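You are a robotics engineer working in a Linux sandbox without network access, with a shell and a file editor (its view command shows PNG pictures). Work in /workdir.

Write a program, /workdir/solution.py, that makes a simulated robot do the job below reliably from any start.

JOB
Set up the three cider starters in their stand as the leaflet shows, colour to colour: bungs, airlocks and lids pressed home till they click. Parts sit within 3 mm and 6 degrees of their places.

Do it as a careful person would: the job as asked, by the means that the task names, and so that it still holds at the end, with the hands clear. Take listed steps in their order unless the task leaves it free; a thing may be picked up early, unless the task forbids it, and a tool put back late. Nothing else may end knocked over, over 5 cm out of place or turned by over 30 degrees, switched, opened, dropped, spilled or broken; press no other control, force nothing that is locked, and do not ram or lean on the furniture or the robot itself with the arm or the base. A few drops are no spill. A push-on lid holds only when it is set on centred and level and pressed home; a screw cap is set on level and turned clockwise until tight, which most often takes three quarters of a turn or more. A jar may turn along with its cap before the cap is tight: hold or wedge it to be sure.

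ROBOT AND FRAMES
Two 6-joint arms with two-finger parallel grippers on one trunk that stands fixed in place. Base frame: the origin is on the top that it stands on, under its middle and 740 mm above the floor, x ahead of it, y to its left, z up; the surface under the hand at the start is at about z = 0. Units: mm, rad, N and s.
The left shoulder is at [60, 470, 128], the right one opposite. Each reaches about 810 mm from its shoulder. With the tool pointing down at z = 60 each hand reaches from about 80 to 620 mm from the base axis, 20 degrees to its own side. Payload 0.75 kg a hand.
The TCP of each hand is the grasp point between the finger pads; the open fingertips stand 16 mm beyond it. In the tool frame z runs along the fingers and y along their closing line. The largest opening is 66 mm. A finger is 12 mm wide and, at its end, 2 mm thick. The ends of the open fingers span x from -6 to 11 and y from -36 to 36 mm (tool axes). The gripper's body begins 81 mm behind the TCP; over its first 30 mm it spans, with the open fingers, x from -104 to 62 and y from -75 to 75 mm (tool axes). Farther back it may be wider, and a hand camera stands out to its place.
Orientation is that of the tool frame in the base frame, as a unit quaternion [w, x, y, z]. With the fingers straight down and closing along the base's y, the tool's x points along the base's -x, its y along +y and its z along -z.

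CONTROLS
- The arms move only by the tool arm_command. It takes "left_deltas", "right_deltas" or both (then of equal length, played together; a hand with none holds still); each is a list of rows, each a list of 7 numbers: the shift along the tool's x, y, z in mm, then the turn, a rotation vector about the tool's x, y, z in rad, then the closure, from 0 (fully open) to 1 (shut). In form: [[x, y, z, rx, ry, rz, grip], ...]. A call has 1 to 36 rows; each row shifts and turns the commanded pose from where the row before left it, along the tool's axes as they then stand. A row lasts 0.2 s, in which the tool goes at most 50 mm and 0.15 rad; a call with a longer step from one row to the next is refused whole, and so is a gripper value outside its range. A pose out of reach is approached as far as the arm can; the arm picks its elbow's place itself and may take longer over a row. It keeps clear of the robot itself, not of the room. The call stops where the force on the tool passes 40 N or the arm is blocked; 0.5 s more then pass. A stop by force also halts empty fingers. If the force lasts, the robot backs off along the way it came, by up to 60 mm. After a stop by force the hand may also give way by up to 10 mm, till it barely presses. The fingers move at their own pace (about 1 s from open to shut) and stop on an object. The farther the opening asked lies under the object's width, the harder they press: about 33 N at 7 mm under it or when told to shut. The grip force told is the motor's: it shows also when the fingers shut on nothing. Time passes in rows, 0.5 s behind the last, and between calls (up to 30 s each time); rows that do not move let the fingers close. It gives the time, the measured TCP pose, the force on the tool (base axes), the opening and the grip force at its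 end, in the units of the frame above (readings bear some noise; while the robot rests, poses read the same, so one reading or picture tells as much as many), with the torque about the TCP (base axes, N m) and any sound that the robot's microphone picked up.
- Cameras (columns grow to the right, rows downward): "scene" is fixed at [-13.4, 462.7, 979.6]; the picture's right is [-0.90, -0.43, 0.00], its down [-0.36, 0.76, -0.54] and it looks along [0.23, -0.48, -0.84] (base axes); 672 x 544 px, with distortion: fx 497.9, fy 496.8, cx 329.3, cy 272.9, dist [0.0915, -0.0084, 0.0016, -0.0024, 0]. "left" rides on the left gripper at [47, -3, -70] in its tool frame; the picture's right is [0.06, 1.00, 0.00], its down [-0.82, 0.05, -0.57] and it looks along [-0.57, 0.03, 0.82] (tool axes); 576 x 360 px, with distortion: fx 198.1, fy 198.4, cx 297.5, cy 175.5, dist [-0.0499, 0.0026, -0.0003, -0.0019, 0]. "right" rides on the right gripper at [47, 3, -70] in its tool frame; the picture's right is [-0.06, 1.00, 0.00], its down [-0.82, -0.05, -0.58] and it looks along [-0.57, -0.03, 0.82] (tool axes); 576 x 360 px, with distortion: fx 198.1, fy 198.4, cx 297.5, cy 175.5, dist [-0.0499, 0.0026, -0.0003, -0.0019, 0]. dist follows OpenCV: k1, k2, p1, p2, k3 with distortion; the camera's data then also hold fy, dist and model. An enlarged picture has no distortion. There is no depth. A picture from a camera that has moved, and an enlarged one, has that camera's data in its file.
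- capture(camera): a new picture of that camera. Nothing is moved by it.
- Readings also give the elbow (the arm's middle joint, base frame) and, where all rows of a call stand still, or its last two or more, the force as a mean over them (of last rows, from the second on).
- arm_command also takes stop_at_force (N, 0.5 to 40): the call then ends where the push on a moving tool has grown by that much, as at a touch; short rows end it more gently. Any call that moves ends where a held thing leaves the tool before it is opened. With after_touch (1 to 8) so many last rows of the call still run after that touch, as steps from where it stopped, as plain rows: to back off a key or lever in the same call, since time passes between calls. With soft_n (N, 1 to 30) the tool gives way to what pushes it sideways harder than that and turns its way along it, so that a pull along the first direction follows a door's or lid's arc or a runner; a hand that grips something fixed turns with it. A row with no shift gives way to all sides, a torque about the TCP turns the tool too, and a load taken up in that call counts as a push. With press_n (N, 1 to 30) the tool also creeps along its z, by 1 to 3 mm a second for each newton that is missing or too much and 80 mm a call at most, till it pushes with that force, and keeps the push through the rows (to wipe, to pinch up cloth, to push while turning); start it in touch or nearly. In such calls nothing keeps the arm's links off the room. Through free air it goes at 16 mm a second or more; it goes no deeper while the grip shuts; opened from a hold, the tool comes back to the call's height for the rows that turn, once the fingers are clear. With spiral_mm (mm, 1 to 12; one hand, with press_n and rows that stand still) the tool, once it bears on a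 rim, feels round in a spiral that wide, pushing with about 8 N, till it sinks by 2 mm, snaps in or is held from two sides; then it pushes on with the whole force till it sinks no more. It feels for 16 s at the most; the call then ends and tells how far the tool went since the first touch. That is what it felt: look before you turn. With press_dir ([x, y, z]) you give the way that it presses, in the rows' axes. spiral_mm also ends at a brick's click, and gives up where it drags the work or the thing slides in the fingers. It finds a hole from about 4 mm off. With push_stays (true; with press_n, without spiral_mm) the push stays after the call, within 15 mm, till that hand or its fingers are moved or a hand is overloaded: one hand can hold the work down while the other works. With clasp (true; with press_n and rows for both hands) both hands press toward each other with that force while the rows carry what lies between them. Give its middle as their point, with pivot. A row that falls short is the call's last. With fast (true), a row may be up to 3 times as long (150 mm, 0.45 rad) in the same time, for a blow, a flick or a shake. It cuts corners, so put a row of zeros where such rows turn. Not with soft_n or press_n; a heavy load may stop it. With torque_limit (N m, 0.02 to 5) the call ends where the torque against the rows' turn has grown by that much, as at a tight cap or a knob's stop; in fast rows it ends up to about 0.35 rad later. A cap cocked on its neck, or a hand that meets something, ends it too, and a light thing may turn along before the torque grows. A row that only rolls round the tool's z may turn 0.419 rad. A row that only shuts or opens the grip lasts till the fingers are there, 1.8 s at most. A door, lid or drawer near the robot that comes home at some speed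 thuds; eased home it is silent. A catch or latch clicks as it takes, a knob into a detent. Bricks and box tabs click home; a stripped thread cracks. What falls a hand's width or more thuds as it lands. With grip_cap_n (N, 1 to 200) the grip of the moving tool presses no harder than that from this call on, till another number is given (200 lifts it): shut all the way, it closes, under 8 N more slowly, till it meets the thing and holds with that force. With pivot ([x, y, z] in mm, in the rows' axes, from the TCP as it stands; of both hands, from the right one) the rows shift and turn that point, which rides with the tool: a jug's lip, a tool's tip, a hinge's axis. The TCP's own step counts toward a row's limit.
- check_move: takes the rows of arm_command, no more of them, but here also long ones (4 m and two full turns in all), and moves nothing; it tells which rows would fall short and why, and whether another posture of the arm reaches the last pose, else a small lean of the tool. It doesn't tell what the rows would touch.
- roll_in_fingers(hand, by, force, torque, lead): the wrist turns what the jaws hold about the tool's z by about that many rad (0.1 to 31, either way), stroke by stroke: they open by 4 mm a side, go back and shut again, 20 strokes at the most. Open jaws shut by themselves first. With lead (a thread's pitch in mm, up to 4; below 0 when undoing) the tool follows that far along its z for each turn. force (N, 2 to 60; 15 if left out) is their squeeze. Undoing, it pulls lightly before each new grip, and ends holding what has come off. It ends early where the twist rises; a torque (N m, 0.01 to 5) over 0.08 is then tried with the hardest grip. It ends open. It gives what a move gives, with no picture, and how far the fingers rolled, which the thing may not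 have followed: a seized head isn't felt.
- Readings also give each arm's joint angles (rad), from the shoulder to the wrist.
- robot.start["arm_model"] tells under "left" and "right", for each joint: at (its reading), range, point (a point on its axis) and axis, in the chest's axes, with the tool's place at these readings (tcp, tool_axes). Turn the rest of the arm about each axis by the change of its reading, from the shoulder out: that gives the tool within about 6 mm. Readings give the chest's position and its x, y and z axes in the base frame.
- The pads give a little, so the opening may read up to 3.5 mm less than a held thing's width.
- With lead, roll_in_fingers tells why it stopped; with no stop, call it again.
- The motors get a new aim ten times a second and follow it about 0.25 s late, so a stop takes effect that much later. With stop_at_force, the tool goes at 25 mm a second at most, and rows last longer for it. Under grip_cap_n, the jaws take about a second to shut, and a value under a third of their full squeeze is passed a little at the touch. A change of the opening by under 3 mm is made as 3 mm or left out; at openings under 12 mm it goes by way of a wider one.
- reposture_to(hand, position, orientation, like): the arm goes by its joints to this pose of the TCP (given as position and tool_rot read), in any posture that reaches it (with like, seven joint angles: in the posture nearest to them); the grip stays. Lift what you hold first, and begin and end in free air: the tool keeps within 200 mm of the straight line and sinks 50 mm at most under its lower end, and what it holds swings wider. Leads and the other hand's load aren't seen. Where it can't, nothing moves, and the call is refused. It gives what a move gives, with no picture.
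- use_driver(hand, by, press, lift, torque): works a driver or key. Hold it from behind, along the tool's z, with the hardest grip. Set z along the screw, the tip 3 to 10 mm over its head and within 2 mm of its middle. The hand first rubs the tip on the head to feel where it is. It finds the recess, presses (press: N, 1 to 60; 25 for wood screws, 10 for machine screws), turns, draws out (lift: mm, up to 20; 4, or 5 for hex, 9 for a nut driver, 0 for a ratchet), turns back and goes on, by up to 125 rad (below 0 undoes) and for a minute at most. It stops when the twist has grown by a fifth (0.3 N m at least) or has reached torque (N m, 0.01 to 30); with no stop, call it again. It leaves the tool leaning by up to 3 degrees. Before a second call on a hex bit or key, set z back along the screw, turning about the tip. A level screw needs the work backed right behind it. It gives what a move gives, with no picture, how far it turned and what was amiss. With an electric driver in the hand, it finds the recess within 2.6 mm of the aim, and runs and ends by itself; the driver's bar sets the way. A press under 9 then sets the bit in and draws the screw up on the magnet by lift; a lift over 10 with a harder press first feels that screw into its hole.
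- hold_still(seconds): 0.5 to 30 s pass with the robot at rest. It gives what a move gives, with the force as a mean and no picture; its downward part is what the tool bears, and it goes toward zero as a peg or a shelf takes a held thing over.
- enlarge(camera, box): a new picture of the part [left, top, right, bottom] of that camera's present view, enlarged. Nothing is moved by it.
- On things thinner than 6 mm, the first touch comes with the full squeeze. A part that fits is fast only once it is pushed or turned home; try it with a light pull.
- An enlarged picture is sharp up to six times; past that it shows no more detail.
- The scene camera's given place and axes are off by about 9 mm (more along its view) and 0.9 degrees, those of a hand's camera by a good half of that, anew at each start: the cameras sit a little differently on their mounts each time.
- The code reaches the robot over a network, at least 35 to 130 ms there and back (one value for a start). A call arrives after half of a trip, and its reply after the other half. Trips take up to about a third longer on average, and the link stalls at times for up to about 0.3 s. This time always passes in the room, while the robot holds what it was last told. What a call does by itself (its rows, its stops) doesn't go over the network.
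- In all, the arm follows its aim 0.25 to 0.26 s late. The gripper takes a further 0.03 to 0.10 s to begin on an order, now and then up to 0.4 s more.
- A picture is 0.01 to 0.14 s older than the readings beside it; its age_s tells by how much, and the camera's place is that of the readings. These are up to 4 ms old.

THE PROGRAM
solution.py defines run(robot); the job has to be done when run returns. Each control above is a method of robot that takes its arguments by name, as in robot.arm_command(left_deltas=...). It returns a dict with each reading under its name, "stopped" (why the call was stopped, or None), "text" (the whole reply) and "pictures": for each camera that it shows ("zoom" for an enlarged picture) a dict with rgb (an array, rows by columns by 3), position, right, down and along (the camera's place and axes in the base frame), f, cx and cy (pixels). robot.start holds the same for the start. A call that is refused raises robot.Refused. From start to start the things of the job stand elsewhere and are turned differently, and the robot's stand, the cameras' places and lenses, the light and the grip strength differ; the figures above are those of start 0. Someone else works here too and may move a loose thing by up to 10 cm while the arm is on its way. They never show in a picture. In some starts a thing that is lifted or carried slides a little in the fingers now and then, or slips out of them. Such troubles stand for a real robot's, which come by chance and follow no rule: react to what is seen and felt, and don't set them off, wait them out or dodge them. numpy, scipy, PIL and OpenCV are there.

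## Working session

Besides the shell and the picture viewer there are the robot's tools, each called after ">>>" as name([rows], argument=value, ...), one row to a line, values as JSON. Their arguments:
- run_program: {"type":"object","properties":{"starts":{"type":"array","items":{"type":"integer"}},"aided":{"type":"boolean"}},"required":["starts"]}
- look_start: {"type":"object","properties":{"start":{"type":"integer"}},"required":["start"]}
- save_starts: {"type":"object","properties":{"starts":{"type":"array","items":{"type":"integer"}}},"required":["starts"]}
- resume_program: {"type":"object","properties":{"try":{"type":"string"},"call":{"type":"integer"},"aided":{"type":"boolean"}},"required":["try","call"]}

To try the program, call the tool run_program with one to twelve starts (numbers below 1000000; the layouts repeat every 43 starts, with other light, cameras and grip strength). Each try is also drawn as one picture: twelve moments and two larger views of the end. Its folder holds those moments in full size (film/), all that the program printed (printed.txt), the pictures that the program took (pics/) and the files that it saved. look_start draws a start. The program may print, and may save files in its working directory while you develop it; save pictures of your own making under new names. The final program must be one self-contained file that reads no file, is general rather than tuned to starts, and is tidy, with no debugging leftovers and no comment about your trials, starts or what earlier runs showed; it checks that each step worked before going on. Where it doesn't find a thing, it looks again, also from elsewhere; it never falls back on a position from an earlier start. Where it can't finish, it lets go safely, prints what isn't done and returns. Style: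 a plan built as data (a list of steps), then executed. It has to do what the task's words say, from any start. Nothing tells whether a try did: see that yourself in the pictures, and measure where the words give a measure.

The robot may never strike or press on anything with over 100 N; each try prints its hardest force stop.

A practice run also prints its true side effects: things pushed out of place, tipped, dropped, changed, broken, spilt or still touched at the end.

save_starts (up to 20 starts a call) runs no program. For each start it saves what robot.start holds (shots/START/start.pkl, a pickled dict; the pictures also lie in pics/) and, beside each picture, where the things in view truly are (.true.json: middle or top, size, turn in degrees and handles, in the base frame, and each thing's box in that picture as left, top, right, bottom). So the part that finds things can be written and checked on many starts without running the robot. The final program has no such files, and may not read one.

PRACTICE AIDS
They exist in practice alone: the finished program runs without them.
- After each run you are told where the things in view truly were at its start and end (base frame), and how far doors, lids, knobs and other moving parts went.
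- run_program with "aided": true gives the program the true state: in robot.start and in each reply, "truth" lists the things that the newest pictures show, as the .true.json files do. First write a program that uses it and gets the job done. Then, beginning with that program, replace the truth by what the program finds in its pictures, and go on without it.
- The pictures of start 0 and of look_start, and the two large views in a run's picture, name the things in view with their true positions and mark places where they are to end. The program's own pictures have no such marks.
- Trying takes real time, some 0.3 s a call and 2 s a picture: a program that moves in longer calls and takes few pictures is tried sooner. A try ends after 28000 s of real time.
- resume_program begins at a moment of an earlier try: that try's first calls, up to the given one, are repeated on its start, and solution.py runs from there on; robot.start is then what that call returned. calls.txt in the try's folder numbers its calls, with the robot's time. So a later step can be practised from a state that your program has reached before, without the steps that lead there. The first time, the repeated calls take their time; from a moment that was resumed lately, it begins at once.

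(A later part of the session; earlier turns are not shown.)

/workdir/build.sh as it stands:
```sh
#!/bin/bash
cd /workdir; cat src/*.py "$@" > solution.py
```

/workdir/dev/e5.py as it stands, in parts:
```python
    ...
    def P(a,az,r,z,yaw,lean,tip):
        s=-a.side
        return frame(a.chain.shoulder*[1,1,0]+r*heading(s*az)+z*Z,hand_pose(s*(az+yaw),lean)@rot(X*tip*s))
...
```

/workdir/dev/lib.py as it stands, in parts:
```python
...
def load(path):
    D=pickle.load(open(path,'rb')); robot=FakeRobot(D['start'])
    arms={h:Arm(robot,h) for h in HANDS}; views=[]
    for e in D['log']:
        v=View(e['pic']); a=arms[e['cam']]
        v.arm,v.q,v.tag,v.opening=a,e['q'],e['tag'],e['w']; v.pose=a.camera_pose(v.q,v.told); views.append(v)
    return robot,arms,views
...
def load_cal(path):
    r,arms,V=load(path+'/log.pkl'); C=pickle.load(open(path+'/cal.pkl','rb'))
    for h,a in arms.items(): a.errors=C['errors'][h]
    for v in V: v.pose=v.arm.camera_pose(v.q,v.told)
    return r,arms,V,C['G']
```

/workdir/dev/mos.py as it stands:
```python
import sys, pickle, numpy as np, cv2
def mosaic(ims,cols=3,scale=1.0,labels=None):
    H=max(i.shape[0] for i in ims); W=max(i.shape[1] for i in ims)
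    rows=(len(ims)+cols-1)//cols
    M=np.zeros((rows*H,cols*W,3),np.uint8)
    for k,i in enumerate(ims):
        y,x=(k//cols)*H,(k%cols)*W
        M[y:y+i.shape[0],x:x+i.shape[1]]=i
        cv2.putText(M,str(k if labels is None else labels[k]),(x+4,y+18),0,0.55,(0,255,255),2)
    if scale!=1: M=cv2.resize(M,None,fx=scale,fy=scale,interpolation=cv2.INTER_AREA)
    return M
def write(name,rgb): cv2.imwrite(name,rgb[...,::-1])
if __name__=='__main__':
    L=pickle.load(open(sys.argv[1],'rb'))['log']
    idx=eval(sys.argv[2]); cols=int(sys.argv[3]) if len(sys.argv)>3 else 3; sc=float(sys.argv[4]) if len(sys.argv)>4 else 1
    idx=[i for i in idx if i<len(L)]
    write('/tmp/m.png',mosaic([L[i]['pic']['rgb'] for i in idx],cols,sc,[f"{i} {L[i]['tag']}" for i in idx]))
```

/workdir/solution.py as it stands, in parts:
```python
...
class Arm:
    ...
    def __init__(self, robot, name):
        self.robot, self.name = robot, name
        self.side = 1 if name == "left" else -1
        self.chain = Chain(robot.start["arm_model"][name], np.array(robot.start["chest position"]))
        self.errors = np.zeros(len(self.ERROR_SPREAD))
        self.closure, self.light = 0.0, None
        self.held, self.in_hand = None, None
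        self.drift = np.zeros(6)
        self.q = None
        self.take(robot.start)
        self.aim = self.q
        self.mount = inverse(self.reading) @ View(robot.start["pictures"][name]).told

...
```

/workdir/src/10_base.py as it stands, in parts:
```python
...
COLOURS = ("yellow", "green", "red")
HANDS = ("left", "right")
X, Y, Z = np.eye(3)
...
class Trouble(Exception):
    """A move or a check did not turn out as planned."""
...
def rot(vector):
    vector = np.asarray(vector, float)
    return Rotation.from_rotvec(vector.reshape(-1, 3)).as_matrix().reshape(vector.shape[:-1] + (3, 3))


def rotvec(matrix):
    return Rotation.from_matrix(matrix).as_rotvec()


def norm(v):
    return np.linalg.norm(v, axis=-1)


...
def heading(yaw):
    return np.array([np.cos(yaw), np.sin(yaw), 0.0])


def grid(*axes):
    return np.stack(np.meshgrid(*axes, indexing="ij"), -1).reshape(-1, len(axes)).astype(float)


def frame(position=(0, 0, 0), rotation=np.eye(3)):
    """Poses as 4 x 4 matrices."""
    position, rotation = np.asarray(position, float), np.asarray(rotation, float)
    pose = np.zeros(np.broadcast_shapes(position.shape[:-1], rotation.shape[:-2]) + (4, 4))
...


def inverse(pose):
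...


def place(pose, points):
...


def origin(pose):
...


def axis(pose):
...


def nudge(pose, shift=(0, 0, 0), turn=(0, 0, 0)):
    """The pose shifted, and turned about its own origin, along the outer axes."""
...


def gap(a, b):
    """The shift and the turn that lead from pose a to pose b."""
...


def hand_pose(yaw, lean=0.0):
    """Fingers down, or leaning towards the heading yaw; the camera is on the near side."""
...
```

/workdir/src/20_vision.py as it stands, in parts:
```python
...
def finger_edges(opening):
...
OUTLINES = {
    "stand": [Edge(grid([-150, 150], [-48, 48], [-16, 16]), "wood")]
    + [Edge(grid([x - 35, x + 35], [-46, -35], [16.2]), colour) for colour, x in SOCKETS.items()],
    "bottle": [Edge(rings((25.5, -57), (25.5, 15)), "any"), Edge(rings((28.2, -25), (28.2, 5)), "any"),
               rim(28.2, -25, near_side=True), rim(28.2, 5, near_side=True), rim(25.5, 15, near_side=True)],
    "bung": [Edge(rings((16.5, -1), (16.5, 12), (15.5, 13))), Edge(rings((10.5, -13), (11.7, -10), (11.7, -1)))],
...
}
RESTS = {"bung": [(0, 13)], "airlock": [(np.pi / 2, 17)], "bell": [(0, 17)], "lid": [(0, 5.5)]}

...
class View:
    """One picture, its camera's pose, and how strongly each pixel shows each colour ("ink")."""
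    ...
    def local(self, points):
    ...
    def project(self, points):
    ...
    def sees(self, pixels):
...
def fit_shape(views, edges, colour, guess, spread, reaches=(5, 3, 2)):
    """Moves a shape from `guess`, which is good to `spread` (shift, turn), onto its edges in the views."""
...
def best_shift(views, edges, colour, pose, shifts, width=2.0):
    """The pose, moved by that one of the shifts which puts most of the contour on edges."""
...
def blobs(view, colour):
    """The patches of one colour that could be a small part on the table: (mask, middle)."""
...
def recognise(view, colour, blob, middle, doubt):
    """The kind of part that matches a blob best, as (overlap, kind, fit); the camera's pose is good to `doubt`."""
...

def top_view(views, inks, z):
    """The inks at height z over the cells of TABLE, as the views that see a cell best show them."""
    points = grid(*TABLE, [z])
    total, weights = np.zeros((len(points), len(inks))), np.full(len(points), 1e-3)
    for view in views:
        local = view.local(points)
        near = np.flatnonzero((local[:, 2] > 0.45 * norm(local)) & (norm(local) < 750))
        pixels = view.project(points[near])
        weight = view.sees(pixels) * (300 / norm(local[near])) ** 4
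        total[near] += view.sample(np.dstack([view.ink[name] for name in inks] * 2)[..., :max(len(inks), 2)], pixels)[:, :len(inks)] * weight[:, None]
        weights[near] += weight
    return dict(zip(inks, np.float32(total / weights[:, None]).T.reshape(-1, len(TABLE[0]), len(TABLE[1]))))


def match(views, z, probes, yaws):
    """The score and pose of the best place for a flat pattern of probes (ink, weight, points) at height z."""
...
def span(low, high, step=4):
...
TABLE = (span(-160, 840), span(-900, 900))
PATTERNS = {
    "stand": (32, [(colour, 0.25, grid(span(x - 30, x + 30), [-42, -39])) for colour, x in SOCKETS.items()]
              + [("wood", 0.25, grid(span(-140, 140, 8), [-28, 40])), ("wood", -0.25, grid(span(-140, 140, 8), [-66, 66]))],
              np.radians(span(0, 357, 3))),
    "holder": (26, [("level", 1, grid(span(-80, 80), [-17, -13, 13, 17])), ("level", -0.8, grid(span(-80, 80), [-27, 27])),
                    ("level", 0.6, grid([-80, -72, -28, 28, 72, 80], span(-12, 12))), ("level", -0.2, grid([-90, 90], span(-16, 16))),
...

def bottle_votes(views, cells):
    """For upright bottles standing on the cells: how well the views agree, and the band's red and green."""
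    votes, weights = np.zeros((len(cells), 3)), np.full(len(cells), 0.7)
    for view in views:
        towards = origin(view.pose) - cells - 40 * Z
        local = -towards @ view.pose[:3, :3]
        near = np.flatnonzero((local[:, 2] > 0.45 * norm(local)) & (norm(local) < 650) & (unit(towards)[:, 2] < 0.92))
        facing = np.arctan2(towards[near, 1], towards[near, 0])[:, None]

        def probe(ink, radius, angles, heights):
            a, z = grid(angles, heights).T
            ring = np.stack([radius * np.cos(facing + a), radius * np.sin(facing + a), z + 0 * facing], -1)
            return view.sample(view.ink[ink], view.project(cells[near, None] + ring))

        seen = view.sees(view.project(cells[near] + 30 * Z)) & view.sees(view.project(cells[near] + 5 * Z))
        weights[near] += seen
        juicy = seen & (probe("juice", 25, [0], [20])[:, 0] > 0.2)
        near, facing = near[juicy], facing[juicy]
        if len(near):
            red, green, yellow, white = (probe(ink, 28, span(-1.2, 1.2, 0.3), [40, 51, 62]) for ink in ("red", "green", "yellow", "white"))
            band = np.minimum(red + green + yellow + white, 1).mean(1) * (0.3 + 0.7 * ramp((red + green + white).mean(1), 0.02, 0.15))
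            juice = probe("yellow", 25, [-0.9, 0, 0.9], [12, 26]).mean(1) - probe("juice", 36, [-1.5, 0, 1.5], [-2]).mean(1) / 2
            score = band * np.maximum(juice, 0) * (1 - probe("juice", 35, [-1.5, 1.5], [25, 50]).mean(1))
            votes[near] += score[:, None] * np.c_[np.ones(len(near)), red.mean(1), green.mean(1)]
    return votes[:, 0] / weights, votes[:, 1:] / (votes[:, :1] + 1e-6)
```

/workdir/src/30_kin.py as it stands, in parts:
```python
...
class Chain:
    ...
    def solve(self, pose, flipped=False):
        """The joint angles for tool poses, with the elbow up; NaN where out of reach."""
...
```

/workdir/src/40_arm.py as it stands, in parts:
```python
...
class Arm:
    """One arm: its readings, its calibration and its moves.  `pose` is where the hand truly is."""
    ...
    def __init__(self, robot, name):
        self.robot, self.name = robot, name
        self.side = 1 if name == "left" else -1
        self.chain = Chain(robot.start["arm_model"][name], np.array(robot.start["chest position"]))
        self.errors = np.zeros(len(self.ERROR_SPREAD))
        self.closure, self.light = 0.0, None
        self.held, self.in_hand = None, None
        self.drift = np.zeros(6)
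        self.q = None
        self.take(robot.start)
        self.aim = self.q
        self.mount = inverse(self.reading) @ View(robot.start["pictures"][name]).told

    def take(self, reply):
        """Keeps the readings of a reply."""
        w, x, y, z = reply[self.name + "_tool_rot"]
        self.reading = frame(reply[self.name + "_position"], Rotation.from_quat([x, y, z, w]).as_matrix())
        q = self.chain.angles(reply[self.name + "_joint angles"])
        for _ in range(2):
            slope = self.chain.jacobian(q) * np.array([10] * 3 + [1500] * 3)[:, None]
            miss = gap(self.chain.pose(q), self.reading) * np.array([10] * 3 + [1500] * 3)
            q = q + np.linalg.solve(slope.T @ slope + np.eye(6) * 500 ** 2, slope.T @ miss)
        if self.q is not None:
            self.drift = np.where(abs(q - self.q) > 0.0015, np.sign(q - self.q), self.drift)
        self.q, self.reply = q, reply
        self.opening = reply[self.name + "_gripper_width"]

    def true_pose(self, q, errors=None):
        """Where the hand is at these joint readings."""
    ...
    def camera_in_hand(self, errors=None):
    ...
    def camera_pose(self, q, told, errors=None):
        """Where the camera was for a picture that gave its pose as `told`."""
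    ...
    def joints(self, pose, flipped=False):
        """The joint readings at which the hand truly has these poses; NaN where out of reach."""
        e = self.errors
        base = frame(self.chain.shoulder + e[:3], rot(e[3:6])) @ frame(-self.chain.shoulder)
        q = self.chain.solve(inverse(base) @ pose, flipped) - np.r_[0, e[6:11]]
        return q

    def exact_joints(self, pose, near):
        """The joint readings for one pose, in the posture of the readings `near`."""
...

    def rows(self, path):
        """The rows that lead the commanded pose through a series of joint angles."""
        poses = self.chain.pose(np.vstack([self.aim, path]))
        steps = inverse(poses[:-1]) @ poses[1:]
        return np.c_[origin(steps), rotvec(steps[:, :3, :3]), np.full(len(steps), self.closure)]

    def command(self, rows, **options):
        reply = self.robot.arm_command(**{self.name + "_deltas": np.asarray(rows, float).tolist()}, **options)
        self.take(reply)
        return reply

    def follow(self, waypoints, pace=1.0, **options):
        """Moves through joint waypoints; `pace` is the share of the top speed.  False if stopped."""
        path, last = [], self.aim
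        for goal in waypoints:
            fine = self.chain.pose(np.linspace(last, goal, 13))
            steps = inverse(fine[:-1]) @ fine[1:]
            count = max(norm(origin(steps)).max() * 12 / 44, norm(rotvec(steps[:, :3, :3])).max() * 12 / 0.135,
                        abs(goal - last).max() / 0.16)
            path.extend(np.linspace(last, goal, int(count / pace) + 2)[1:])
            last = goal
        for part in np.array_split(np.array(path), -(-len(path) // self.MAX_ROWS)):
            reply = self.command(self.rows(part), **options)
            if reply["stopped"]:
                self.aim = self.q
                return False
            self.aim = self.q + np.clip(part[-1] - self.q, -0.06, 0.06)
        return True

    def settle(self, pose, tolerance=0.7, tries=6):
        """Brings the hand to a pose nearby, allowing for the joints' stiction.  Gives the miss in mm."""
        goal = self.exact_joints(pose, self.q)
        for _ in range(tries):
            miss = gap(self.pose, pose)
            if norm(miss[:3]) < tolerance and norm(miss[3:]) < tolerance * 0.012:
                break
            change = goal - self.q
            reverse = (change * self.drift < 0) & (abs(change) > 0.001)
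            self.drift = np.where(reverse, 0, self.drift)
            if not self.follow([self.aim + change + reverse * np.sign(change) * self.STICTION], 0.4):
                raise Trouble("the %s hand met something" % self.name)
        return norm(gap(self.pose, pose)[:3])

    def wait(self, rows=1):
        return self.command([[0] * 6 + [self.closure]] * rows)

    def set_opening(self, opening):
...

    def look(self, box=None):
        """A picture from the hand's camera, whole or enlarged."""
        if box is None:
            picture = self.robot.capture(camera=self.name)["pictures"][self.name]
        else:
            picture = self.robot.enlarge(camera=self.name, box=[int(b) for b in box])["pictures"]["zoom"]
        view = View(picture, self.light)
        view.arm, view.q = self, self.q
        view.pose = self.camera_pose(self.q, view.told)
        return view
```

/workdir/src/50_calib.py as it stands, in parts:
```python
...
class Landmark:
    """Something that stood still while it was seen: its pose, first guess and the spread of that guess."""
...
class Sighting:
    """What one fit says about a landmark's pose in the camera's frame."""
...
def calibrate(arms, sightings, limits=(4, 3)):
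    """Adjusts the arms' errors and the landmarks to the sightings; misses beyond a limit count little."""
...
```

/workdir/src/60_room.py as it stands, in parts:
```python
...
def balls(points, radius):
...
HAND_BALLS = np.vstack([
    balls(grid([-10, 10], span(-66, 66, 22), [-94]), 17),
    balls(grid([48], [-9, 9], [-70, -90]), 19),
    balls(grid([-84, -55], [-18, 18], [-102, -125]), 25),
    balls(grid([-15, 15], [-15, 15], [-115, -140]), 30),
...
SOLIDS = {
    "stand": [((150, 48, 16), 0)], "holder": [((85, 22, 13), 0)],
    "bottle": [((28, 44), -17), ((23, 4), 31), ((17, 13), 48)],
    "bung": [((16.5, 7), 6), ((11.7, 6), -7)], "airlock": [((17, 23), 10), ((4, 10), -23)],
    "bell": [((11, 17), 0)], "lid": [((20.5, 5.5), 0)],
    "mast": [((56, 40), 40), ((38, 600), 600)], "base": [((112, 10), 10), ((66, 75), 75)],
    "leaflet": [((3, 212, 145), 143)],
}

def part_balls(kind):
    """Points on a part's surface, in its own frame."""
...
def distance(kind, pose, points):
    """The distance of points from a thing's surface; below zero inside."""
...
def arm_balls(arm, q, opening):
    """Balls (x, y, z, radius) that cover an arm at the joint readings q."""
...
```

View /tmp/m.png

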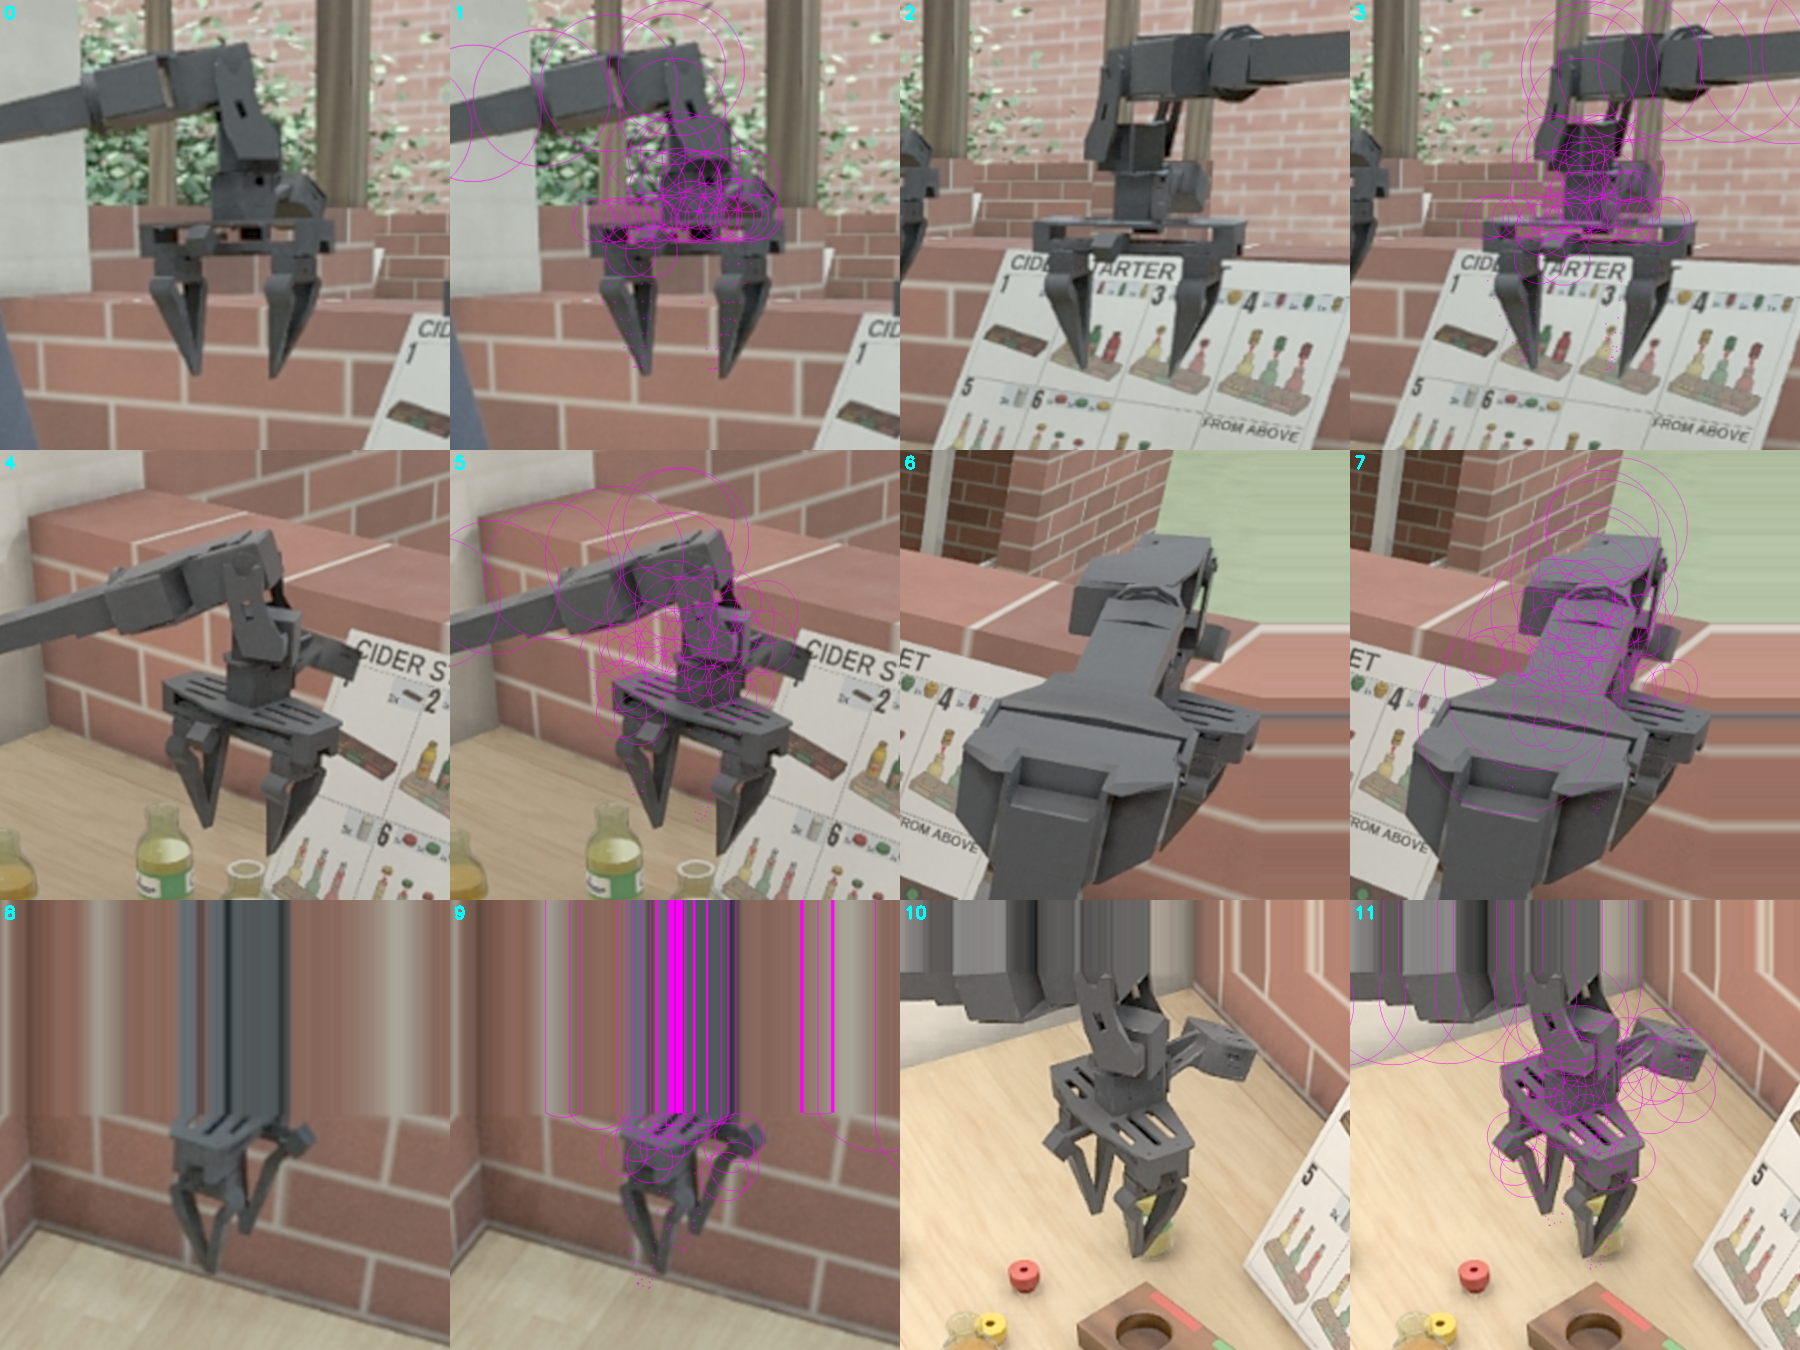

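```bash
cd /workdir && python3 - <<'EOF'
s=open('src/60_room.py').read()
s=s.replace("balls(grid([-10, 10], span(-66, 66, 22), [-94]), 17),","balls(grid([-17, 17], span(-66, 66, 22), [-94]), 17),")
s=s.replace("balls(grid([-84, -55], [-18, 18], [-102, -125]), 25),","balls(grid([-82, -55], [-12, 12], [-113, -130]), 26),")
s=s.replace('''    "leaflet": [((3, 212, 145), 143)],
''','''    "leaflet": [((3, 212, 145), 143)], "prop": [((60, 212, 60), 60)],
''')
open('src/60_room.py','w').write(s)

s=open('src/40_arm.py').read()
a=s.index("    def rows(self, path):"); b=s.index("    def wait(self")
s=s[:a]+'''    def command(self, rows, **options):
        reply = self.robot.arm_command(**{self.name + "_deltas": np.asarray(rows, float).tolist()}, **options)
        self.take(reply)
        return reply

    def follow(self, goal, pace=1.0, extra=0.0, **options):
        """Moves the joints evenly to a goal; `pace` is the share of the top speed.  False if stopped.

        A joint trails its command by its stiction, so one that turns round is told to go that much farther."""
        start, change = self.q, goal - self.q
        lag = np.where(abs(change) > 0.001, np.sign(change) * self.STICTION, self.lag)
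        fine = self.chain.pose(np.linspace(start, goal, 13))
        steps = inverse(fine[:-1]) @ fine[1:]
        count = max(norm(origin(steps)).max() * 12 / 36, norm(rotvec(steps[:, :3, :3])).max() * 12 / 0.1, abs(change).max() / 0.13)
        path = np.linspace(start, goal, int(count / pace) + 2) + lag + extra
        path[0] = start + self.lag
        poses = self.chain.pose(path)
        steps = inverse(poses[:-1]) @ poses[1:]
        rows = np.c_[origin(steps), rotvec(steps[:, :3, :3]), np.full(len(steps), self.closure)]
        for part in np.array_split(rows, -(-len(rows) // self.MAX_ROWS)):
            if self.command(part, **options)["stopped"]:
                self.lag = np.zeros(6)
                return False
        self.lag = lag
        return True

    def move(self, goal, pace=1.0, extra=0.0):
        if not self.follow(goal, pace, extra):
            raise Trouble("the %s hand met something" % self.name)

    def glide(self, pose, pace=0.5):
        """Moves the hand along a straight line."""
        start = self.pose
        way = gap(start, pose)
        for share in np.linspace(0, 1, int(norm(way[:3]) / 70) + 2)[1:]:
            self.move(self.exact_joints(nudge(start, way[:3] * share, way[3:] * share), self.q), pace)

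    def settle(self, pose, tolerance=0.7, tries=6):
        """Brings the hand to a pose nearby.  Gives the miss in mm."""
        goal, stuck = self.exact_joints(pose, self.q), False
        for _ in range(tries):
            miss = gap(self.pose, pose)
            if norm(miss[:3]) < tolerance and norm(miss[3:]) < tolerance * 0.015:
                break
            before, change = self.q, goal - self.q
            self.move(goal, 0.4, 0.3 * self.STICTION * np.sign(change) * (stuck & (abs(change) > 0.001)))
            stuck = (abs(self.q - before) < 0.3 * abs(change)) & ((goal - self.q) * change > 0)
        return norm(gap(self.pose, pose)[:3])

'''+s[b:]
s=s.replace('''        self.drift = np.zeros(6)
        self.q = None
        self.take(robot.start)
        self.aim = self.q
''','''        self.lag = np.zeros(6)
        self.take(robot.start)
''')
s=s.replace('''        if self.q is not None:
            self.drift = np.where(abs(q - self.q) > 0.0015, np.sign(q - self.q), self.drift)
''','')
s=s.replace("self.closure, self.light = 0.0, None","self.closure = 0.0")
s=s.replace('''    def look(self, box=None):
        """A picture from the hand's camera, whole or enlarged."""
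''','''    def look(self, box=None, light=None):
        """A picture from the hand's camera, whole or enlarged."""
''').replace("View(picture, self.light)","View(picture, light)")
s=s.replace('''        q = self.chain.solve(inverse(base) @ pose, flipped) - np.r_[0, e[6:11]]
        return q
''','''        return self.chain.solve(inverse(base) @ pose, flipped) - np.r_[0, e[6:11]]
''')
open('src/40_arm.py','w').write(s)
EOF
cat > src/70_world.py <<'EOF'


# ------------------------------------------------------------------- world

@dataclass(eq=False)
class Thing:
    kind: str
    colour: str = None
    pose: np.ndarray = None
    seat: "Thing" = None
    landmark: Landmark = None

    def __str__(self):
        return self.kind if self.colour in (None, "white") else "%s %s" % (self.colour, self.kind)


def resting(kind, pose):
    """The nearest pose in which a thing of this kind rests on the table."""
    tilt, z = min(RESTS[kind], key=lambda rest: abs(rest[0] - np.arccos(np.clip(pose[2, 2], -1, 1))))
    along = axis(pose) if 0.1 < tilt < 3 else pose[:3, 0]
    return frame([pose[0, 3], pose[1, 3], z], rot(np.arctan2(along[1], along[0]) * Z) @ rot(tilt * Y))


def clusters(found, radius):
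    """Groups finds (score, view, fit) by place, the best supported group first."""
    while found:
        spots = np.array([origin(fit.pose)[:2] for _, _, fit in found])
        near = norm(spots[:, None] - spots) < radius
        weights = np.array([score for score, _, _ in found]) ** 6
        members = near[np.argmax(near @ weights)]
        yield sorted((f for f, member in zip(found, members) if member), key=lambda f: -f[0])
        found = [f for f, member in zip(found, members) if not member]


class World:
    """What is known of the things and the room, and the looking that finds it out."""

    # Hand poses, for the left arm and mirrored for the right one: bearing and distance from the
    # shoulder, height, and the hand's yaw, lean and sideways tip.
    PARK = (0.2, 250, 250, 0, 0, 0)
    SURVEY = [(0.4, 280, 230, -0.6, -0.4, -0.2), (0.1, 250, 290, -1.5, 0.4, -0.2), (0.5, 420, 280, -1.3, 0.4, 0),
              (1.6, 290, 230, -2.1, -0.2, -0.2), (1.1, 440, 280, -1.2, -0.6, -0.2), (0.8, 480, 260, 2.1, -0.5, 0.2),
              (0.8, 410, 280, 1.7, -0.5, -0.1), (0.1, 250, 270, 1.1, 0.3, 0), (0.3, 260, 260, 0.7, -0.3, 0)]
    FINGER_BOX = (168, 90, 428, 252)
    ON_TABLE = np.r_[100, 100, 0.1, 1e-3, 1e-3, 0.5]

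    def __init__(self, robot):
        self.arms = [Arm(robot, name) for name in HANDS]
        self.stand, self.holder, self.leaflet = Thing("stand"), Thing("holder"), Thing("leaflet")
        self.parts = [Thing(kind, "white" if kind == "bell" else colour) for kind in KINDS for colour in COLOURS]
        self.walls = np.array([660.0, 600.0, -560.0])
        self.sightings = []

    @staticmethod
    def station(arm, bearing, reach, height, yaw, lean, tip):
        s = -arm.side
        pose = frame(arm.chain.shoulder * [1, 1, 0] + reach * heading(s * bearing) + height * Z,
                     hand_pose(s * (bearing + yaw), lean) @ rot(s * tip * X))
        return arm.joints(pose)

    def see_fingers(self, arm):
        """Finds the open fingers in the hand's own picture, which tells where its camera sits."""
        view = arm.look(self.FINGER_BOX)
        view.pose = arm.camera_in_hand()
        edges = finger_edges(arm.opening)
        guess = best_shift([view], edges, None, frame(), grid(span(-18, 18, 1.5), span(-18, 18, 1.5), span(-16, 16, 8)), 4)
        fit = fit_shape([view], edges, None, guess, [5, 5, 8, 0.02, 0.02, 0.03], (12, 8, 5, 3, 2))
        if fit.support > 0.85:
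            self.sightings.append(Sighting(view, Landmark(frame(), np.r_[[0.1] * 3, [1e-3] * 3], False), fit, True))
        return fit.support > 0.85

    def first_survey(self):
        views = []
        for arm in self.arms:
            arm.move(self.station(arm, *self.PARK))
        for arm in self.arms:
            fingers = 0
            for spot in self.SURVEY:
                arm.move(self.station(arm, *spot))
                arm.wait()
                views.append(arm.look())
                if fingers < 2:
                    fingers += self.see_fingers(arm)
            arm.move(self.station(arm, *self.PARK))
        self.first_calibration(views)
        self.find_room(views)
        self.find_parts(views, self.parts)

    def first_calibration(self, views):
        """Calibrates the arms on the small parts: first roughly on the coloured ones, then on all."""
        fingers = list(self.sightings)
        for doubt, radius, limits in (((8, 0.05), 90, (60, 40, 25, 15, 10, 7, 5, 4, 3)), ((2, 0.015), 15, (6, 4, 3, 3))):
            self.sightings = list(fingers)
            found = [(kind, colour, (score, view, fit)) for view in views for score, kind, colour, fit in small_parts(view, doubt)
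                     if score > 0.7 and (kind != "bell" or radius < 50)]
            for key in dict.fromkeys(f[:2] for f in found):
                for group in list(clusters([f[2] for f in found if f[:2] == key], radius))[:3 if key[0] == "bell" else 1]:
                    landmark = Landmark(resting(key[0], group[0][2].pose), self.ON_TABLE)
                    self.sightings += [Sighting(view, landmark, fit) for _, view, fit in group]
            calibrate(self.arms, self.sightings, limits)
            for view in views:
                view.pose = view.arm.camera_pose(view.q, view.told)

    def find_room(self, views):
        """Finds the walls, the stand, the holder and the leaflet."""
        table = top_view(views, ["table"], 0)["table"] > 0.5
        rows, columns = (cells[table.sum(k) > 40] for cells, k in zip(TABLE, (1, 0)))
        self.walls = np.array([rows.max(), columns.max(), columns.min()])
        for thing in (self.stand, self.holder, self.leaflet):
            score, pose = match(views, *PATTERNS[thing.kind])
            if score > PATTERN_SCORES[thing.kind]:
                thing.pose = nudge(pose, RESTS[thing.kind][0][1] * Z)
        if self.stand.pose is not None:
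            self.stand.pose = fit_shape(facing(views, self.stand.pose), OUTLINES["stand"], None, self.stand.pose, [5, 5, 0.1, 1e-3, 1e-3, 0.05]).pose

    def taken(self, kind, pose, but):
        """Whether something else is known to be where a thing seems to be."""
        others = [t for t in self.parts + [self.stand] if t.pose is not None and t not in but]
        return any(distance(t.kind, t.pose, origin(pose)) < (20 if kind == "bottle" else 5) for t in others)

    def find_parts(self, views, wanted):
        """Looks for the wanted parts anywhere in the views.  Gives those that it found."""
        found = []
        if any(t.kind == "bottle" for t in wanted):
            for score, colour, pose in bottles(views):
                thing = next((t for t in wanted if (t.kind, t.colour) == ("bottle", colour) and t not in found), None)
                if thing and not self.taken("bottle", pose, set(wanted) - set(found)):
                    thing.pose = pose
                    found.append(thing)
        seen = [(kind, colour, (score, view, fit)) for view in views for score, kind, colour, fit in small_parts(view) if score > 0.55]
        groups = [(sum(f[0] ** 6 for f in group), key, group) for key in dict.fromkeys(f[:2] for f in seen)
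                  for group in clusters([f[2] for f in seen if f[:2] == key], 15)]
        for weight, key, group in sorted(groups, key=lambda g: -g[0]):
            pose = resting(key[0], group[0][2].pose)
            rivals = [t for t in wanted if (t.kind, t.colour) == key and t not in found]
            if rivals and weight > 0.08 and not self.taken(key[0], pose, set(wanted) - set(found)):
                thing = min(rivals, key=lambda t: 1e3 if t.pose is None else norm(origin(t.pose) - origin(pose)))
                thing.pose = resting(key[0], fit_shape([f[1] for f in group], OUTLINES[key[0]], key[1], pose, self.ON_TABLE, (3, 2)).pose)
                found.append(thing)
        return found

    def obstacles(self, ignore=()):
        found = [("mast", frame())] + [("base", frame(arm.chain.shoulder * [1, 1, 0])) for arm in self.arms]
        found += [(t.kind, t.pose) for t in self.parts + [self.stand, self.holder] if t.pose is not None and t not in ignore]
        if self.leaflet.pose is not None:
            found += [("leaflet", self.leaflet.pose @ frame(rotation=rot(LEAFLET_LEAN * Y))), ("prop", self.leaflet.pose @ frame(85 * X))]
        return found

    def room_for(self, points, radii, ignore=()):
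        """The least distance of each set of balls from the walls and the things, up to 60 mm."""
        x, y, z = np.moveaxis(points, -1, 0)
        room = np.minimum.reduce([self.walls[0] - x, self.walls[1] - y, y - self.walls[2], np.full(x.shape, 60.0) + radii])
        for kind, pose in self.obstacles(ignore):
            size = max(norm(np.array(size)) + abs(height) for size, height in SOLIDS[kind])
            near = (abs(x - pose[0, 3]) < size + 70) & (abs(y - pose[1, 3]) < size + 70) & (z < pose[2, 3] + size + 70)
            room[near] = np.minimum(room[near], distance(kind, pose, points[near]))
        return (room - radii).min(-1)

    def clearance(self, arm, q, opening, load=None, ignore=()):
        """How clear an arm is at the joint readings q, with a load (kind, pose in the hand)."""
        points, radii = arm_balls(arm, q, opening)
        room = np.minimum(self.room_for(points, radii, ignore), (points[..., 2] - radii).min(-1) + 5)
        other = self.arms[self.arms.index(arm) - 1]
        for point, radius in zip(*(v[-13::2] for v in arm_balls(other, other.q, 0))):
            room = np.minimum(room, (norm(points[..., radii > 0, :] - point) - radii[radii > 0]).min(-1) - radius - 60)
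        if load is not None:
            points = place(arm.true_pose(q) @ load[1], part_balls(load[0])[:, :3])
            room = np.minimum.reduce([room, self.room_for(points, 0, ignore), points[..., 2].min(-1)])
        return room
EOF
python3 - <<'EOF'
s=open('/workdir/src/20_vision.py').read()
s=s.replace('''RESTS = {"bung": [(0, 13)],''','''RESTS = {"stand": [(0, 16)], "holder": [(0, 13)], "leaflet": [(0, 0)], "bottle": [(0, 61)],
         "bung": [(0, 13)],''')
s=s.replace('''def top_view(''','''def small_parts(view, doubt=(1.5, 0.01)):
    """The small parts that lie free in a view, as (score, kind, colour, fit)."""
    for colour in COLOURS + ("white",):
        for blob, middle in blobs(view, colour):
            score, kind, fit = recognise(view, colour, blob, middle, doubt)
            if kind and fit.in_sight > 0.6:
                yield score, kind, colour, fit


def facing(views, pose):
    """The views that have a place in sight."""
    return [v for v in views if v.local(origin(pose))[2] > 0 and norm(v.local(origin(pose))) < 620 and v.sees(v.project(origin(pose)[None]))[0]]


def top_view(''')
s=s.replace('''def bottle_votes(''','''PATTERN_SCORES = {"stand": 0.55, "holder": 0.5, "leaflet": 0.9}
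LEAFLET_LEAN = 0.33


def bottle_votes(''')
s+='''

def bottles(views):
    """The bottles that stand in the views, as (score, colour, pose), the surest first."""
    cells = grid(*TABLE, [0])
    votes, bands = bottle_votes(views, cells)
    found = []
    while votes.max() > 0.04 and len(found) < 10:
        k = np.argmax(votes)
        pose = frame(cells[k] + 61 * Z)
        seen = facing(views, pose)
        pose = best_shift(seen, OUTLINES["bottle"], None, pose, grid(span(-12, 12, 2), span(-12, 12, 2), [0]), 1.5)
        fit = fit_shape(seen, OUTLINES["bottle"], None, pose, [5, 5, 0.1, 1e-3, 1e-3, 1e-3], (3, 2, 2))
        found.append((min(votes[k], 0.2) + fit.support, COLOURS[np.argmax([0.07, bands[k, 1], bands[k, 0]])], fit.pose))
        votes[norm(cells - cells[k]) < 45] = 0
    return sorted((f for f in found if f[0] > 0.58), key=lambda f: -f[0])
'''
open('/workdir/src/20_vision.py','w').write(s)
s=open('/workdir/src/10_base.py').read()
s=s.replace('HANDS = (','KINDS = ("bottle", "bung", "airlock", "bell", "lid")\nHANDS = (')
open('/workdir/src/10_base.py','w').write(s)
EOF
cat > dev/rec.py <<'EOF'

import pickle, time, traceback
np.set_printoptions(suppress=True, linewidth=200, precision=2)
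class Rec:
    """dev wrapper: records every call"""
    def __init__(s, robot): s.robot=robot; s.start=robot.start; s.Refused=robot.Refused; s.log=[]; s.tag=''; s.truth={}; s.t=0
    def __getattr__(s, name):
        def f(**k):
            r=getattr(s.robot,name)(**k)
            s.t=r.get('t',s.t)
            s.log.append(dict(name=name,args=k,reply=r,tag=s.tag))
            return r
        return f
    def save(s, **more):
        pickle.dump(dict(start=s.start,log=s.log,**more),open('log.pkl','wb'))
def truth_list(start):
    out=[]
    for t in start.get('truth') or []:
        n=t['name']; w=n.split()
        kind={'bottle stand':'stand','float bell':'bell','airlock holder':'holder','leaflet':'leaflet'}.get(n) or {'bottle':'bottle','bung':'bung','airlock':'airlock','lid':'lid'}.get(w[-1])
        out.append((kind,w[0] if w[0] in COLOURS else ('white' if kind=='bell' else None),t))
    return out
def check_world(w,start):
    T=truth_list(start); A=[];B=[];N=[]
    for t in w.parts+[w.stand]:
        cand=[np.array(x['centre'][:2]) for k,c,x in T if k==t.kind and c==t.colour]
        if t.pose is None: print('   MISSING',t)
        elif cand: A.append(origin(t.pose)[:2]); B.append(min(cand,key=lambda p:norm(p-A[-1]))); N.append(str(t))
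    if not A: return frame()
    A=np.array(A);B=np.array(B); ok=norm(A-B)<40
    for _ in range(2):
        a,b=A[ok]-A[ok].mean(0),B[ok]-B[ok].mean(0); th=np.arctan2((a[:,0]*b[:,1]-a[:,1]*b[:,0]).sum(),(a*b).sum())
        R=rot(th*Z)[:2,:2]; t=B[ok].mean(0)-R@A[ok].mean(0); e=norm(A@R.T+t-B); ok=e<6
    print('gauge',t.round(1),np.degrees(th).round(2),'err',e.round(1),'BAD' if e.max()>5 else '',[n for n,x in zip(N,e) if x>5],'walls',w.walls,'holder',None if w.holder.pose is None else origin(w.holder.pose)[:2],'leaflet',None if w.leaflet.pose is None else origin(w.leaflet.pose)[:2])
    return frame(np.r_[t,0],rot(th*Z))
EOF
cat > dev/e6.py <<'EOF'
def run(robot):
    R=Rec(robot); w=World(R)
    try:
        w.first_survey(); check_world(w,R.start)
    finally: R.save()
EOF
cat >> dev/lib.py <<'EOF'
exec(open('/workdir/dev/rec.py').read())
class Replay:
    """plays back a recorded log"""
    class Refused(Exception): pass
    def __init__(s,path):
        D=pickle.load(open(path+'/log.pkl','rb')); s.start=D['start']; s.log=D['log']; s.i=0; s.D=D
    def __getattr__(s,name):
        def f(**k):
            while s.log[s.i]['name']!=name: s.i+=1
            s.i+=1; return s.log[s.i-1]['reply']
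        return f
EOF
cat > /tmp/t8.py <<'EOF'
exec(open('/workdir/dev/lib.py').read())
for st in range(0,12,3):
    r,arms,V,G=load_cal(f'runs/010_start{st}'); V=[v for v in V if v.tag=='s']
    w=World(r); t=time.time(); w.find_room(V); w.find_parts(V,w.parts); check_world(w,r.start); print(time.time()-t)
for a in w.arms:
    Q=[w.station(a,*s) for s in [w.PARK]+w.SURVEY+[w.PARK]]
    path=np.vstack([np.linspace(p,q,20) for p,q in zip(Q,Q[1:])]); P,R=arm_balls(a,path,66)
    print(a.chain.room(np.array(Q)),(P[...,2]-R).min(),(abs(P[...,1])+R).max(),(P[...,0]+R).max(), w.clearance(a,path,66).min())
EOF
python3 /tmp/t8.py
```

```text
gauge [-4.7 -1.8] -0.26 err [0.6 1.  1.8 0.8 0.8 0.7 1.6 1.4 0.6 0.8 0.7 0.8 0.9 0.9 0.7 0.6]  [] walls [ 740.  624. -824.] holder [ 396. -396.] leaflet [544. -92.]
11.081918478012085
   MISSING yellow bung
gauge [-2.1 -0.5] 0.09 err [1.6 1.5 2.5 0.9 1.2 1.3 1.7 1.1 1.4 0.7 1.5 1.1 0.8 0.6 0.4]  [] walls [ 784.  872. -896.] holder [ 440. -152.] leaflet [580. 224.]
12.02839994430542
gauge [-5.9 -0.6] 0.53 err [1.1 5.8 0.6 0.9 0.2 0.4 0.7 0.2 1.6 0.8 0.7 1.2 1.3 0.7 1.1 0.1] BAD ['green bottle'] walls [ 740.  720. -880.] holder [ 392. -304.] leaflet [544. -36.]
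10.751999616622925
gauge [-1.3 -0.7] -0.73 err [1.8 0.5 0.3 0.5 0.9 0.7 0.6 0.5 1.2 0.3 0.5 1.  1.1 1.1 3.3 0.5]  [] walls [ 784.  888. -900.] holder [ 444. -144.] leaflet [572. 124.]
10.84260082244873
[0.56 0.41 0.58 0.5  0.91 0.31 0.94 0.33 0.59 0.32 0.56] 207.65181535347836 583.3795954176671 485.2550457557032 46.761341974483344
[0.56 0.41 0.58 0.5  0.91 0.31 0.95 0.33 0.59 0.32 0.56] 207.65181535347855 583.536245327175 485.25504575570307 26.965183809367772
```

```bash
cd /workdir && python3 - <<'EOF'
s=open('/workdir/src/70_world.py').read()
s=s.replace('''        table = top_view(views, ["table"], 0)["table"] > 0.5
        rows, columns = (cells[table.sum(k) > 40] for cells, k in zip(TABLE, (1, 0)))
        self.walls = np.array([rows.max(), columns.max(), columns.min()])
''','''        table = cv2.blur(top_view(views, ["table"], 0)["table"], (5, 5))
        xs, ys = TABLE
        ahead = np.percentile(table[:, abs(ys) < 560], 75, axis=1) < 0.6
        beside = np.percentile(table[(xs > 200) & (xs < 620)], 60, axis=0) < 0.6
        self.walls = np.array([min(xs[ahead & (xs > 600)], default=xs[-1]), min(ys[beside & (ys > 540)], default=ys[-1]),
                               max(ys[beside & (ys < -540)], default=ys[0])])
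''')
s=s.replace("(0.1, 250, 290, -1.5, 0.4, -0.2)","(0.3, 250, 290, -1.5, 0.4, -0.2)").replace("(0.1, 250, 270, 1.1, 0.3, 0)","(0.15, 250, 270, 1.1, 0.3, 0)")
open('/workdir/src/70_world.py','w').write(s)
EOF
cat > /tmp/t8.py <<'EOF'
exec(open('/workdir/dev/lib.py').read())
r,arms,V,G=load_cal(f'runs/010_start0'); w=World(r)
for a in w.arms:
    Q=[w.station(a,*s) for s in [w.PARK]+w.SURVEY+[w.PARK]]
    path=np.vstack([np.linspace(p,q,20) for p,q in zip(Q,Q[1:])]); P,R=arm_balls(a,path,66)
    print((abs(P[...,1])+R).max(1).reshape(-1,20).max(1),(abs(P[...,1])+R)[:,:-4].max())
EOF
python3 /tmp/t8.py; ./build.sh dev/e6.py
```

```text
[529.99 567.32 567.32 583.55 583.55 435.9  435.9  538.85 538.85 529.99] 583.5530951348102
[529.61 566.99 566.99 583.26 583.26 435.59 435.59 538.45 538.45 529.61] 583.2628129948165
```

>>> run_program(starts=[3,6], aided=true)

```text
start 3: the program crashed; ended at 0 s after 0 calls; force stops 0; side effects: none; picture: runs/011_start3/film.png
truly, at the start (base frame, mm): bottle stand middle [383.0, 128.0, 16.0], turned -90.0 degrees; yellow starter bottle middle [512.0, 353.0, 61.0], turned -78.0 degrees; float bell middle [463.0, 57.0, 17.0], turned 143.0 degrees; green starter bottle middle [321.0, 586.0, 61.0], turned 124.0 degrees; float bell middle [615.0, -60.0, 17.0], turned -23.0 degrees; red starter bottle middle [599.0, 568.0, 61.0], turned -122.0 degrees; float bell middle [510.0, -177.0, 17.0], turned 35.0 degrees; yellow bung middle [89.0, 332.0, 13.0], turned -25.0 degrees; yellow airlock middle [500.0, -19.0, 17.0], turned 156.0 degrees; yellow airlock lid middle [209.0, 69.0, 6.0], turned 110.0 degrees; green bung middle [270.0, 179.0, 13.0], turned 88.0 degrees; green airlock middle [149.0, -77.0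, 17.0], turned 48.0 degrees; green airlock lid middle [278.0, -189.0, 6.0], turned 108.0 degrees; red bung middle [363.0, 466.0, 13.0], turned 134.0 degrees; red airlock middle [183.0, -163.0, 17.0], turned 166.0 degrees; red airlock lid middle [267.0, -26.0, 6.0], turned 102.0 degrees
truly, at the end (base frame, mm): bottle stand middle [383.0, 128.0, 16.0], turned -90.0 degrees; yellow starter bottle middle [512.0, 353.0, 61.0], turned -78.0 degrees; float bell middle [463.0, 57.0, 17.0], turned 143.0 degrees; green starter bottle middle [321.0, 586.0, 61.0], turned 124.0 degrees; float bell middle [615.0, -60.0, 17.0], turned -23.0 degrees; red starter bottle middle [599.0, 568.0, 61.0], turned -122.0 degrees; float bell middle [510.0, -177.0, 17.0], turned 35.0 degrees; yellow bung middle [89.0, 332.0, 13.0], turned -25.0 degrees; yellow airlock middle [500.0, -19.0, 17.0], turned 156.0 degrees; yellow airlock lid middle [209.0, 69.0, 6.0], turned 110.0 degrees; green bung middle [270.0, 179.0, 13.0], turned 88.0 degrees; green airlock middle [149.0, -77.0, 17.0], turned 48.0 degrees; green airlock lid middle [278.0, -189.0, 6.0], turned 108.0 degrees; red bung middle [363.0, 466.0, 13.0], turned 134.0 degrees; red airlock middle [183.0, -163.0, 17.0], turned 166.0 degrees; red airlock lid middle [267.0, -26.0, 6.0], turned 102.0 degrees
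Traceback (most recent call last):
  File "solution.py", line 1042, in run
    R=Rec(robot); w=World(R)
      ^^^
NameError: name 'Rec' is not defined

start 6: the program crashed; ended at 0 s after 0 calls; force stops 0; side effects: none; picture: runs/011_start6/film.png
truly, at the start (base frame, mm): bottle stand middle [329.0, 21.0, 16.0], turned 177.0 degrees; yellow starter bottle middle [382.0, 321.0, 61.0], turned 145.0 degrees; float bell middle [492.0, -284.0, 17.0], turned -53.0 degrees; green starter bottle middle [95.0, 321.0, 61.0], turned -167.0 degrees; float bell middle [206.0, -206.0, 17.0], turned 150.0 degrees; red starter bottle middle [292.0, 432.0, 61.0], turned -15.0 degrees; float bell middle [181.0, -252.0, 17.0], turned -84.0 degrees; yellow bung middle [418.0, 470.0, 13.0], turned 113.0 degrees; yellow airlock middle [314.0, -192.0, 17.0], turned -110.0 degrees; yellow airlock lid middle [33.0, -182.0, 6.0], turned -73.0 degrees; green bung middle [187.0, 305.0, 13.0], turned 34.0 degrees; green airlock middle [393.0, -113.0, 17.0], turned -84.0 degrees; green airlock lid middle [475.0, -109.0, 6.0], turned -77.0 degrees; red bung middle [181.0, -82.0, 13.0], turned 133.0 degrees; red airlock middle [314.0, -495.0, 17.0], turned 59.0 degrees; red airlock lid middle [264.0, -285.0, 6.0], turned -36.0 degrees
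truly, at the end (base frame, mm): bottle stand middle [329.0, 21.0, 16.0], turned 177.0 degrees; yellow starter bottle middle [382.0, 321.0, 61.0], turned 145.0 degrees; float bell middle [492.0, -284.0, 17.0], turned -53.0 degrees; green starter bottle middle [95.0, 321.0, 61.0], turned -167.0 degrees; float bell middle [206.0, -206.0, 17.0], turned 150.0 degrees; red starter bottle middle [292.0, 432.0, 61.0], turned -15.0 degrees; float bell middle [181.0, -252.0, 17.0], turned -84.0 degrees; yellow bung middle [418.0, 470.0, 13.0], turned 113.0 degrees; yellow airlock middle [314.0, -192.0, 17.0], turned -110.0 degrees; yellow airlock lid middle [33.0, -182.0, 6.0], turned -73.0 degrees; green bung middle [187.0, 305.0, 13.0], turned 34.0 degrees; green airlock middle [393.0, -113.0, 17.0], turned -84.0 degrees; green airlock lid middle [475.0, -109.0, 6.0], turned -77.0 degrees; red bung middle [181.0, -82.0, 13.0], turned 133.0 degrees; red airlock middle [314.0, -495.0, 17.0], turned 59.0 degrees; red airlock lid middle [264.0, -285.0, 6.0], turned -36.0 degrees
Traceback (most recent call last):
  File "solution.py", line 1042, in run
    R=Rec(robot); w=World(R)
      ^^^
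NameError: name 'Rec' is not defined
```

```bash
cd /workdir && cat > build.sh <<'EOF'
#!/bin/bash
# ./build.sh -> final; ./build.sh dev/x.py -> with dev recorder and x.py
cd /workdir; if [ $# -gt 0 ]; then cat src/*.py dev/rec.py "$@" > solution.py; else cat src/*.py > solution.py; fi
python3 -m py_compile solution.py && rm -rf __pycache__
EOF
./build.sh dev/e6.py
cat > /tmp/t9.py <<'EOF'
exec(open('/workdir/dev/lib.py').read())
ims=[]
for st in (3,9,4,11,0,8):
    r,arms,V,G=load_cal(f'runs/010_start{st}'); w=World(r); w.find_room([v for v in V if v.tag=='s']); print(st,w.walls)
    for v in [View(r.start['pictures']['scene']),V[14],V[9]]:
        im=v.rgb.copy(); xb,yl,yr=w.walls
        for z in (0,100,200,300,400,500):
            P=np.vstack([grid(span(-100,xb,10),[yl,yr],[z]),grid([xb],span(yr,yl,10),[z])]); ok=v.local(P)[:,2]>30
            for p in v.project(P)[ok]: cv2.circle(im,tuple(p.astype(int)),1,(0,255,255) if z%200 else (255,0,255),-1)
        ims.append(cv2.resize(im,None,fx=400/im.shape[0],fy=400/im.shape[0]))
write('/tmp/m.png',mosaic(ims[:12],3))
EOF
python3 /tmp/t9.py
```

```text
3 [ 788.  872. -572.]
9 [ 788.  880. -564.]
4 [ 780.  872. -572.]
11 [ 784.  884. -568.]
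0 [ 736.  624. -824.]
8 [ 680.  728. -720.]
```

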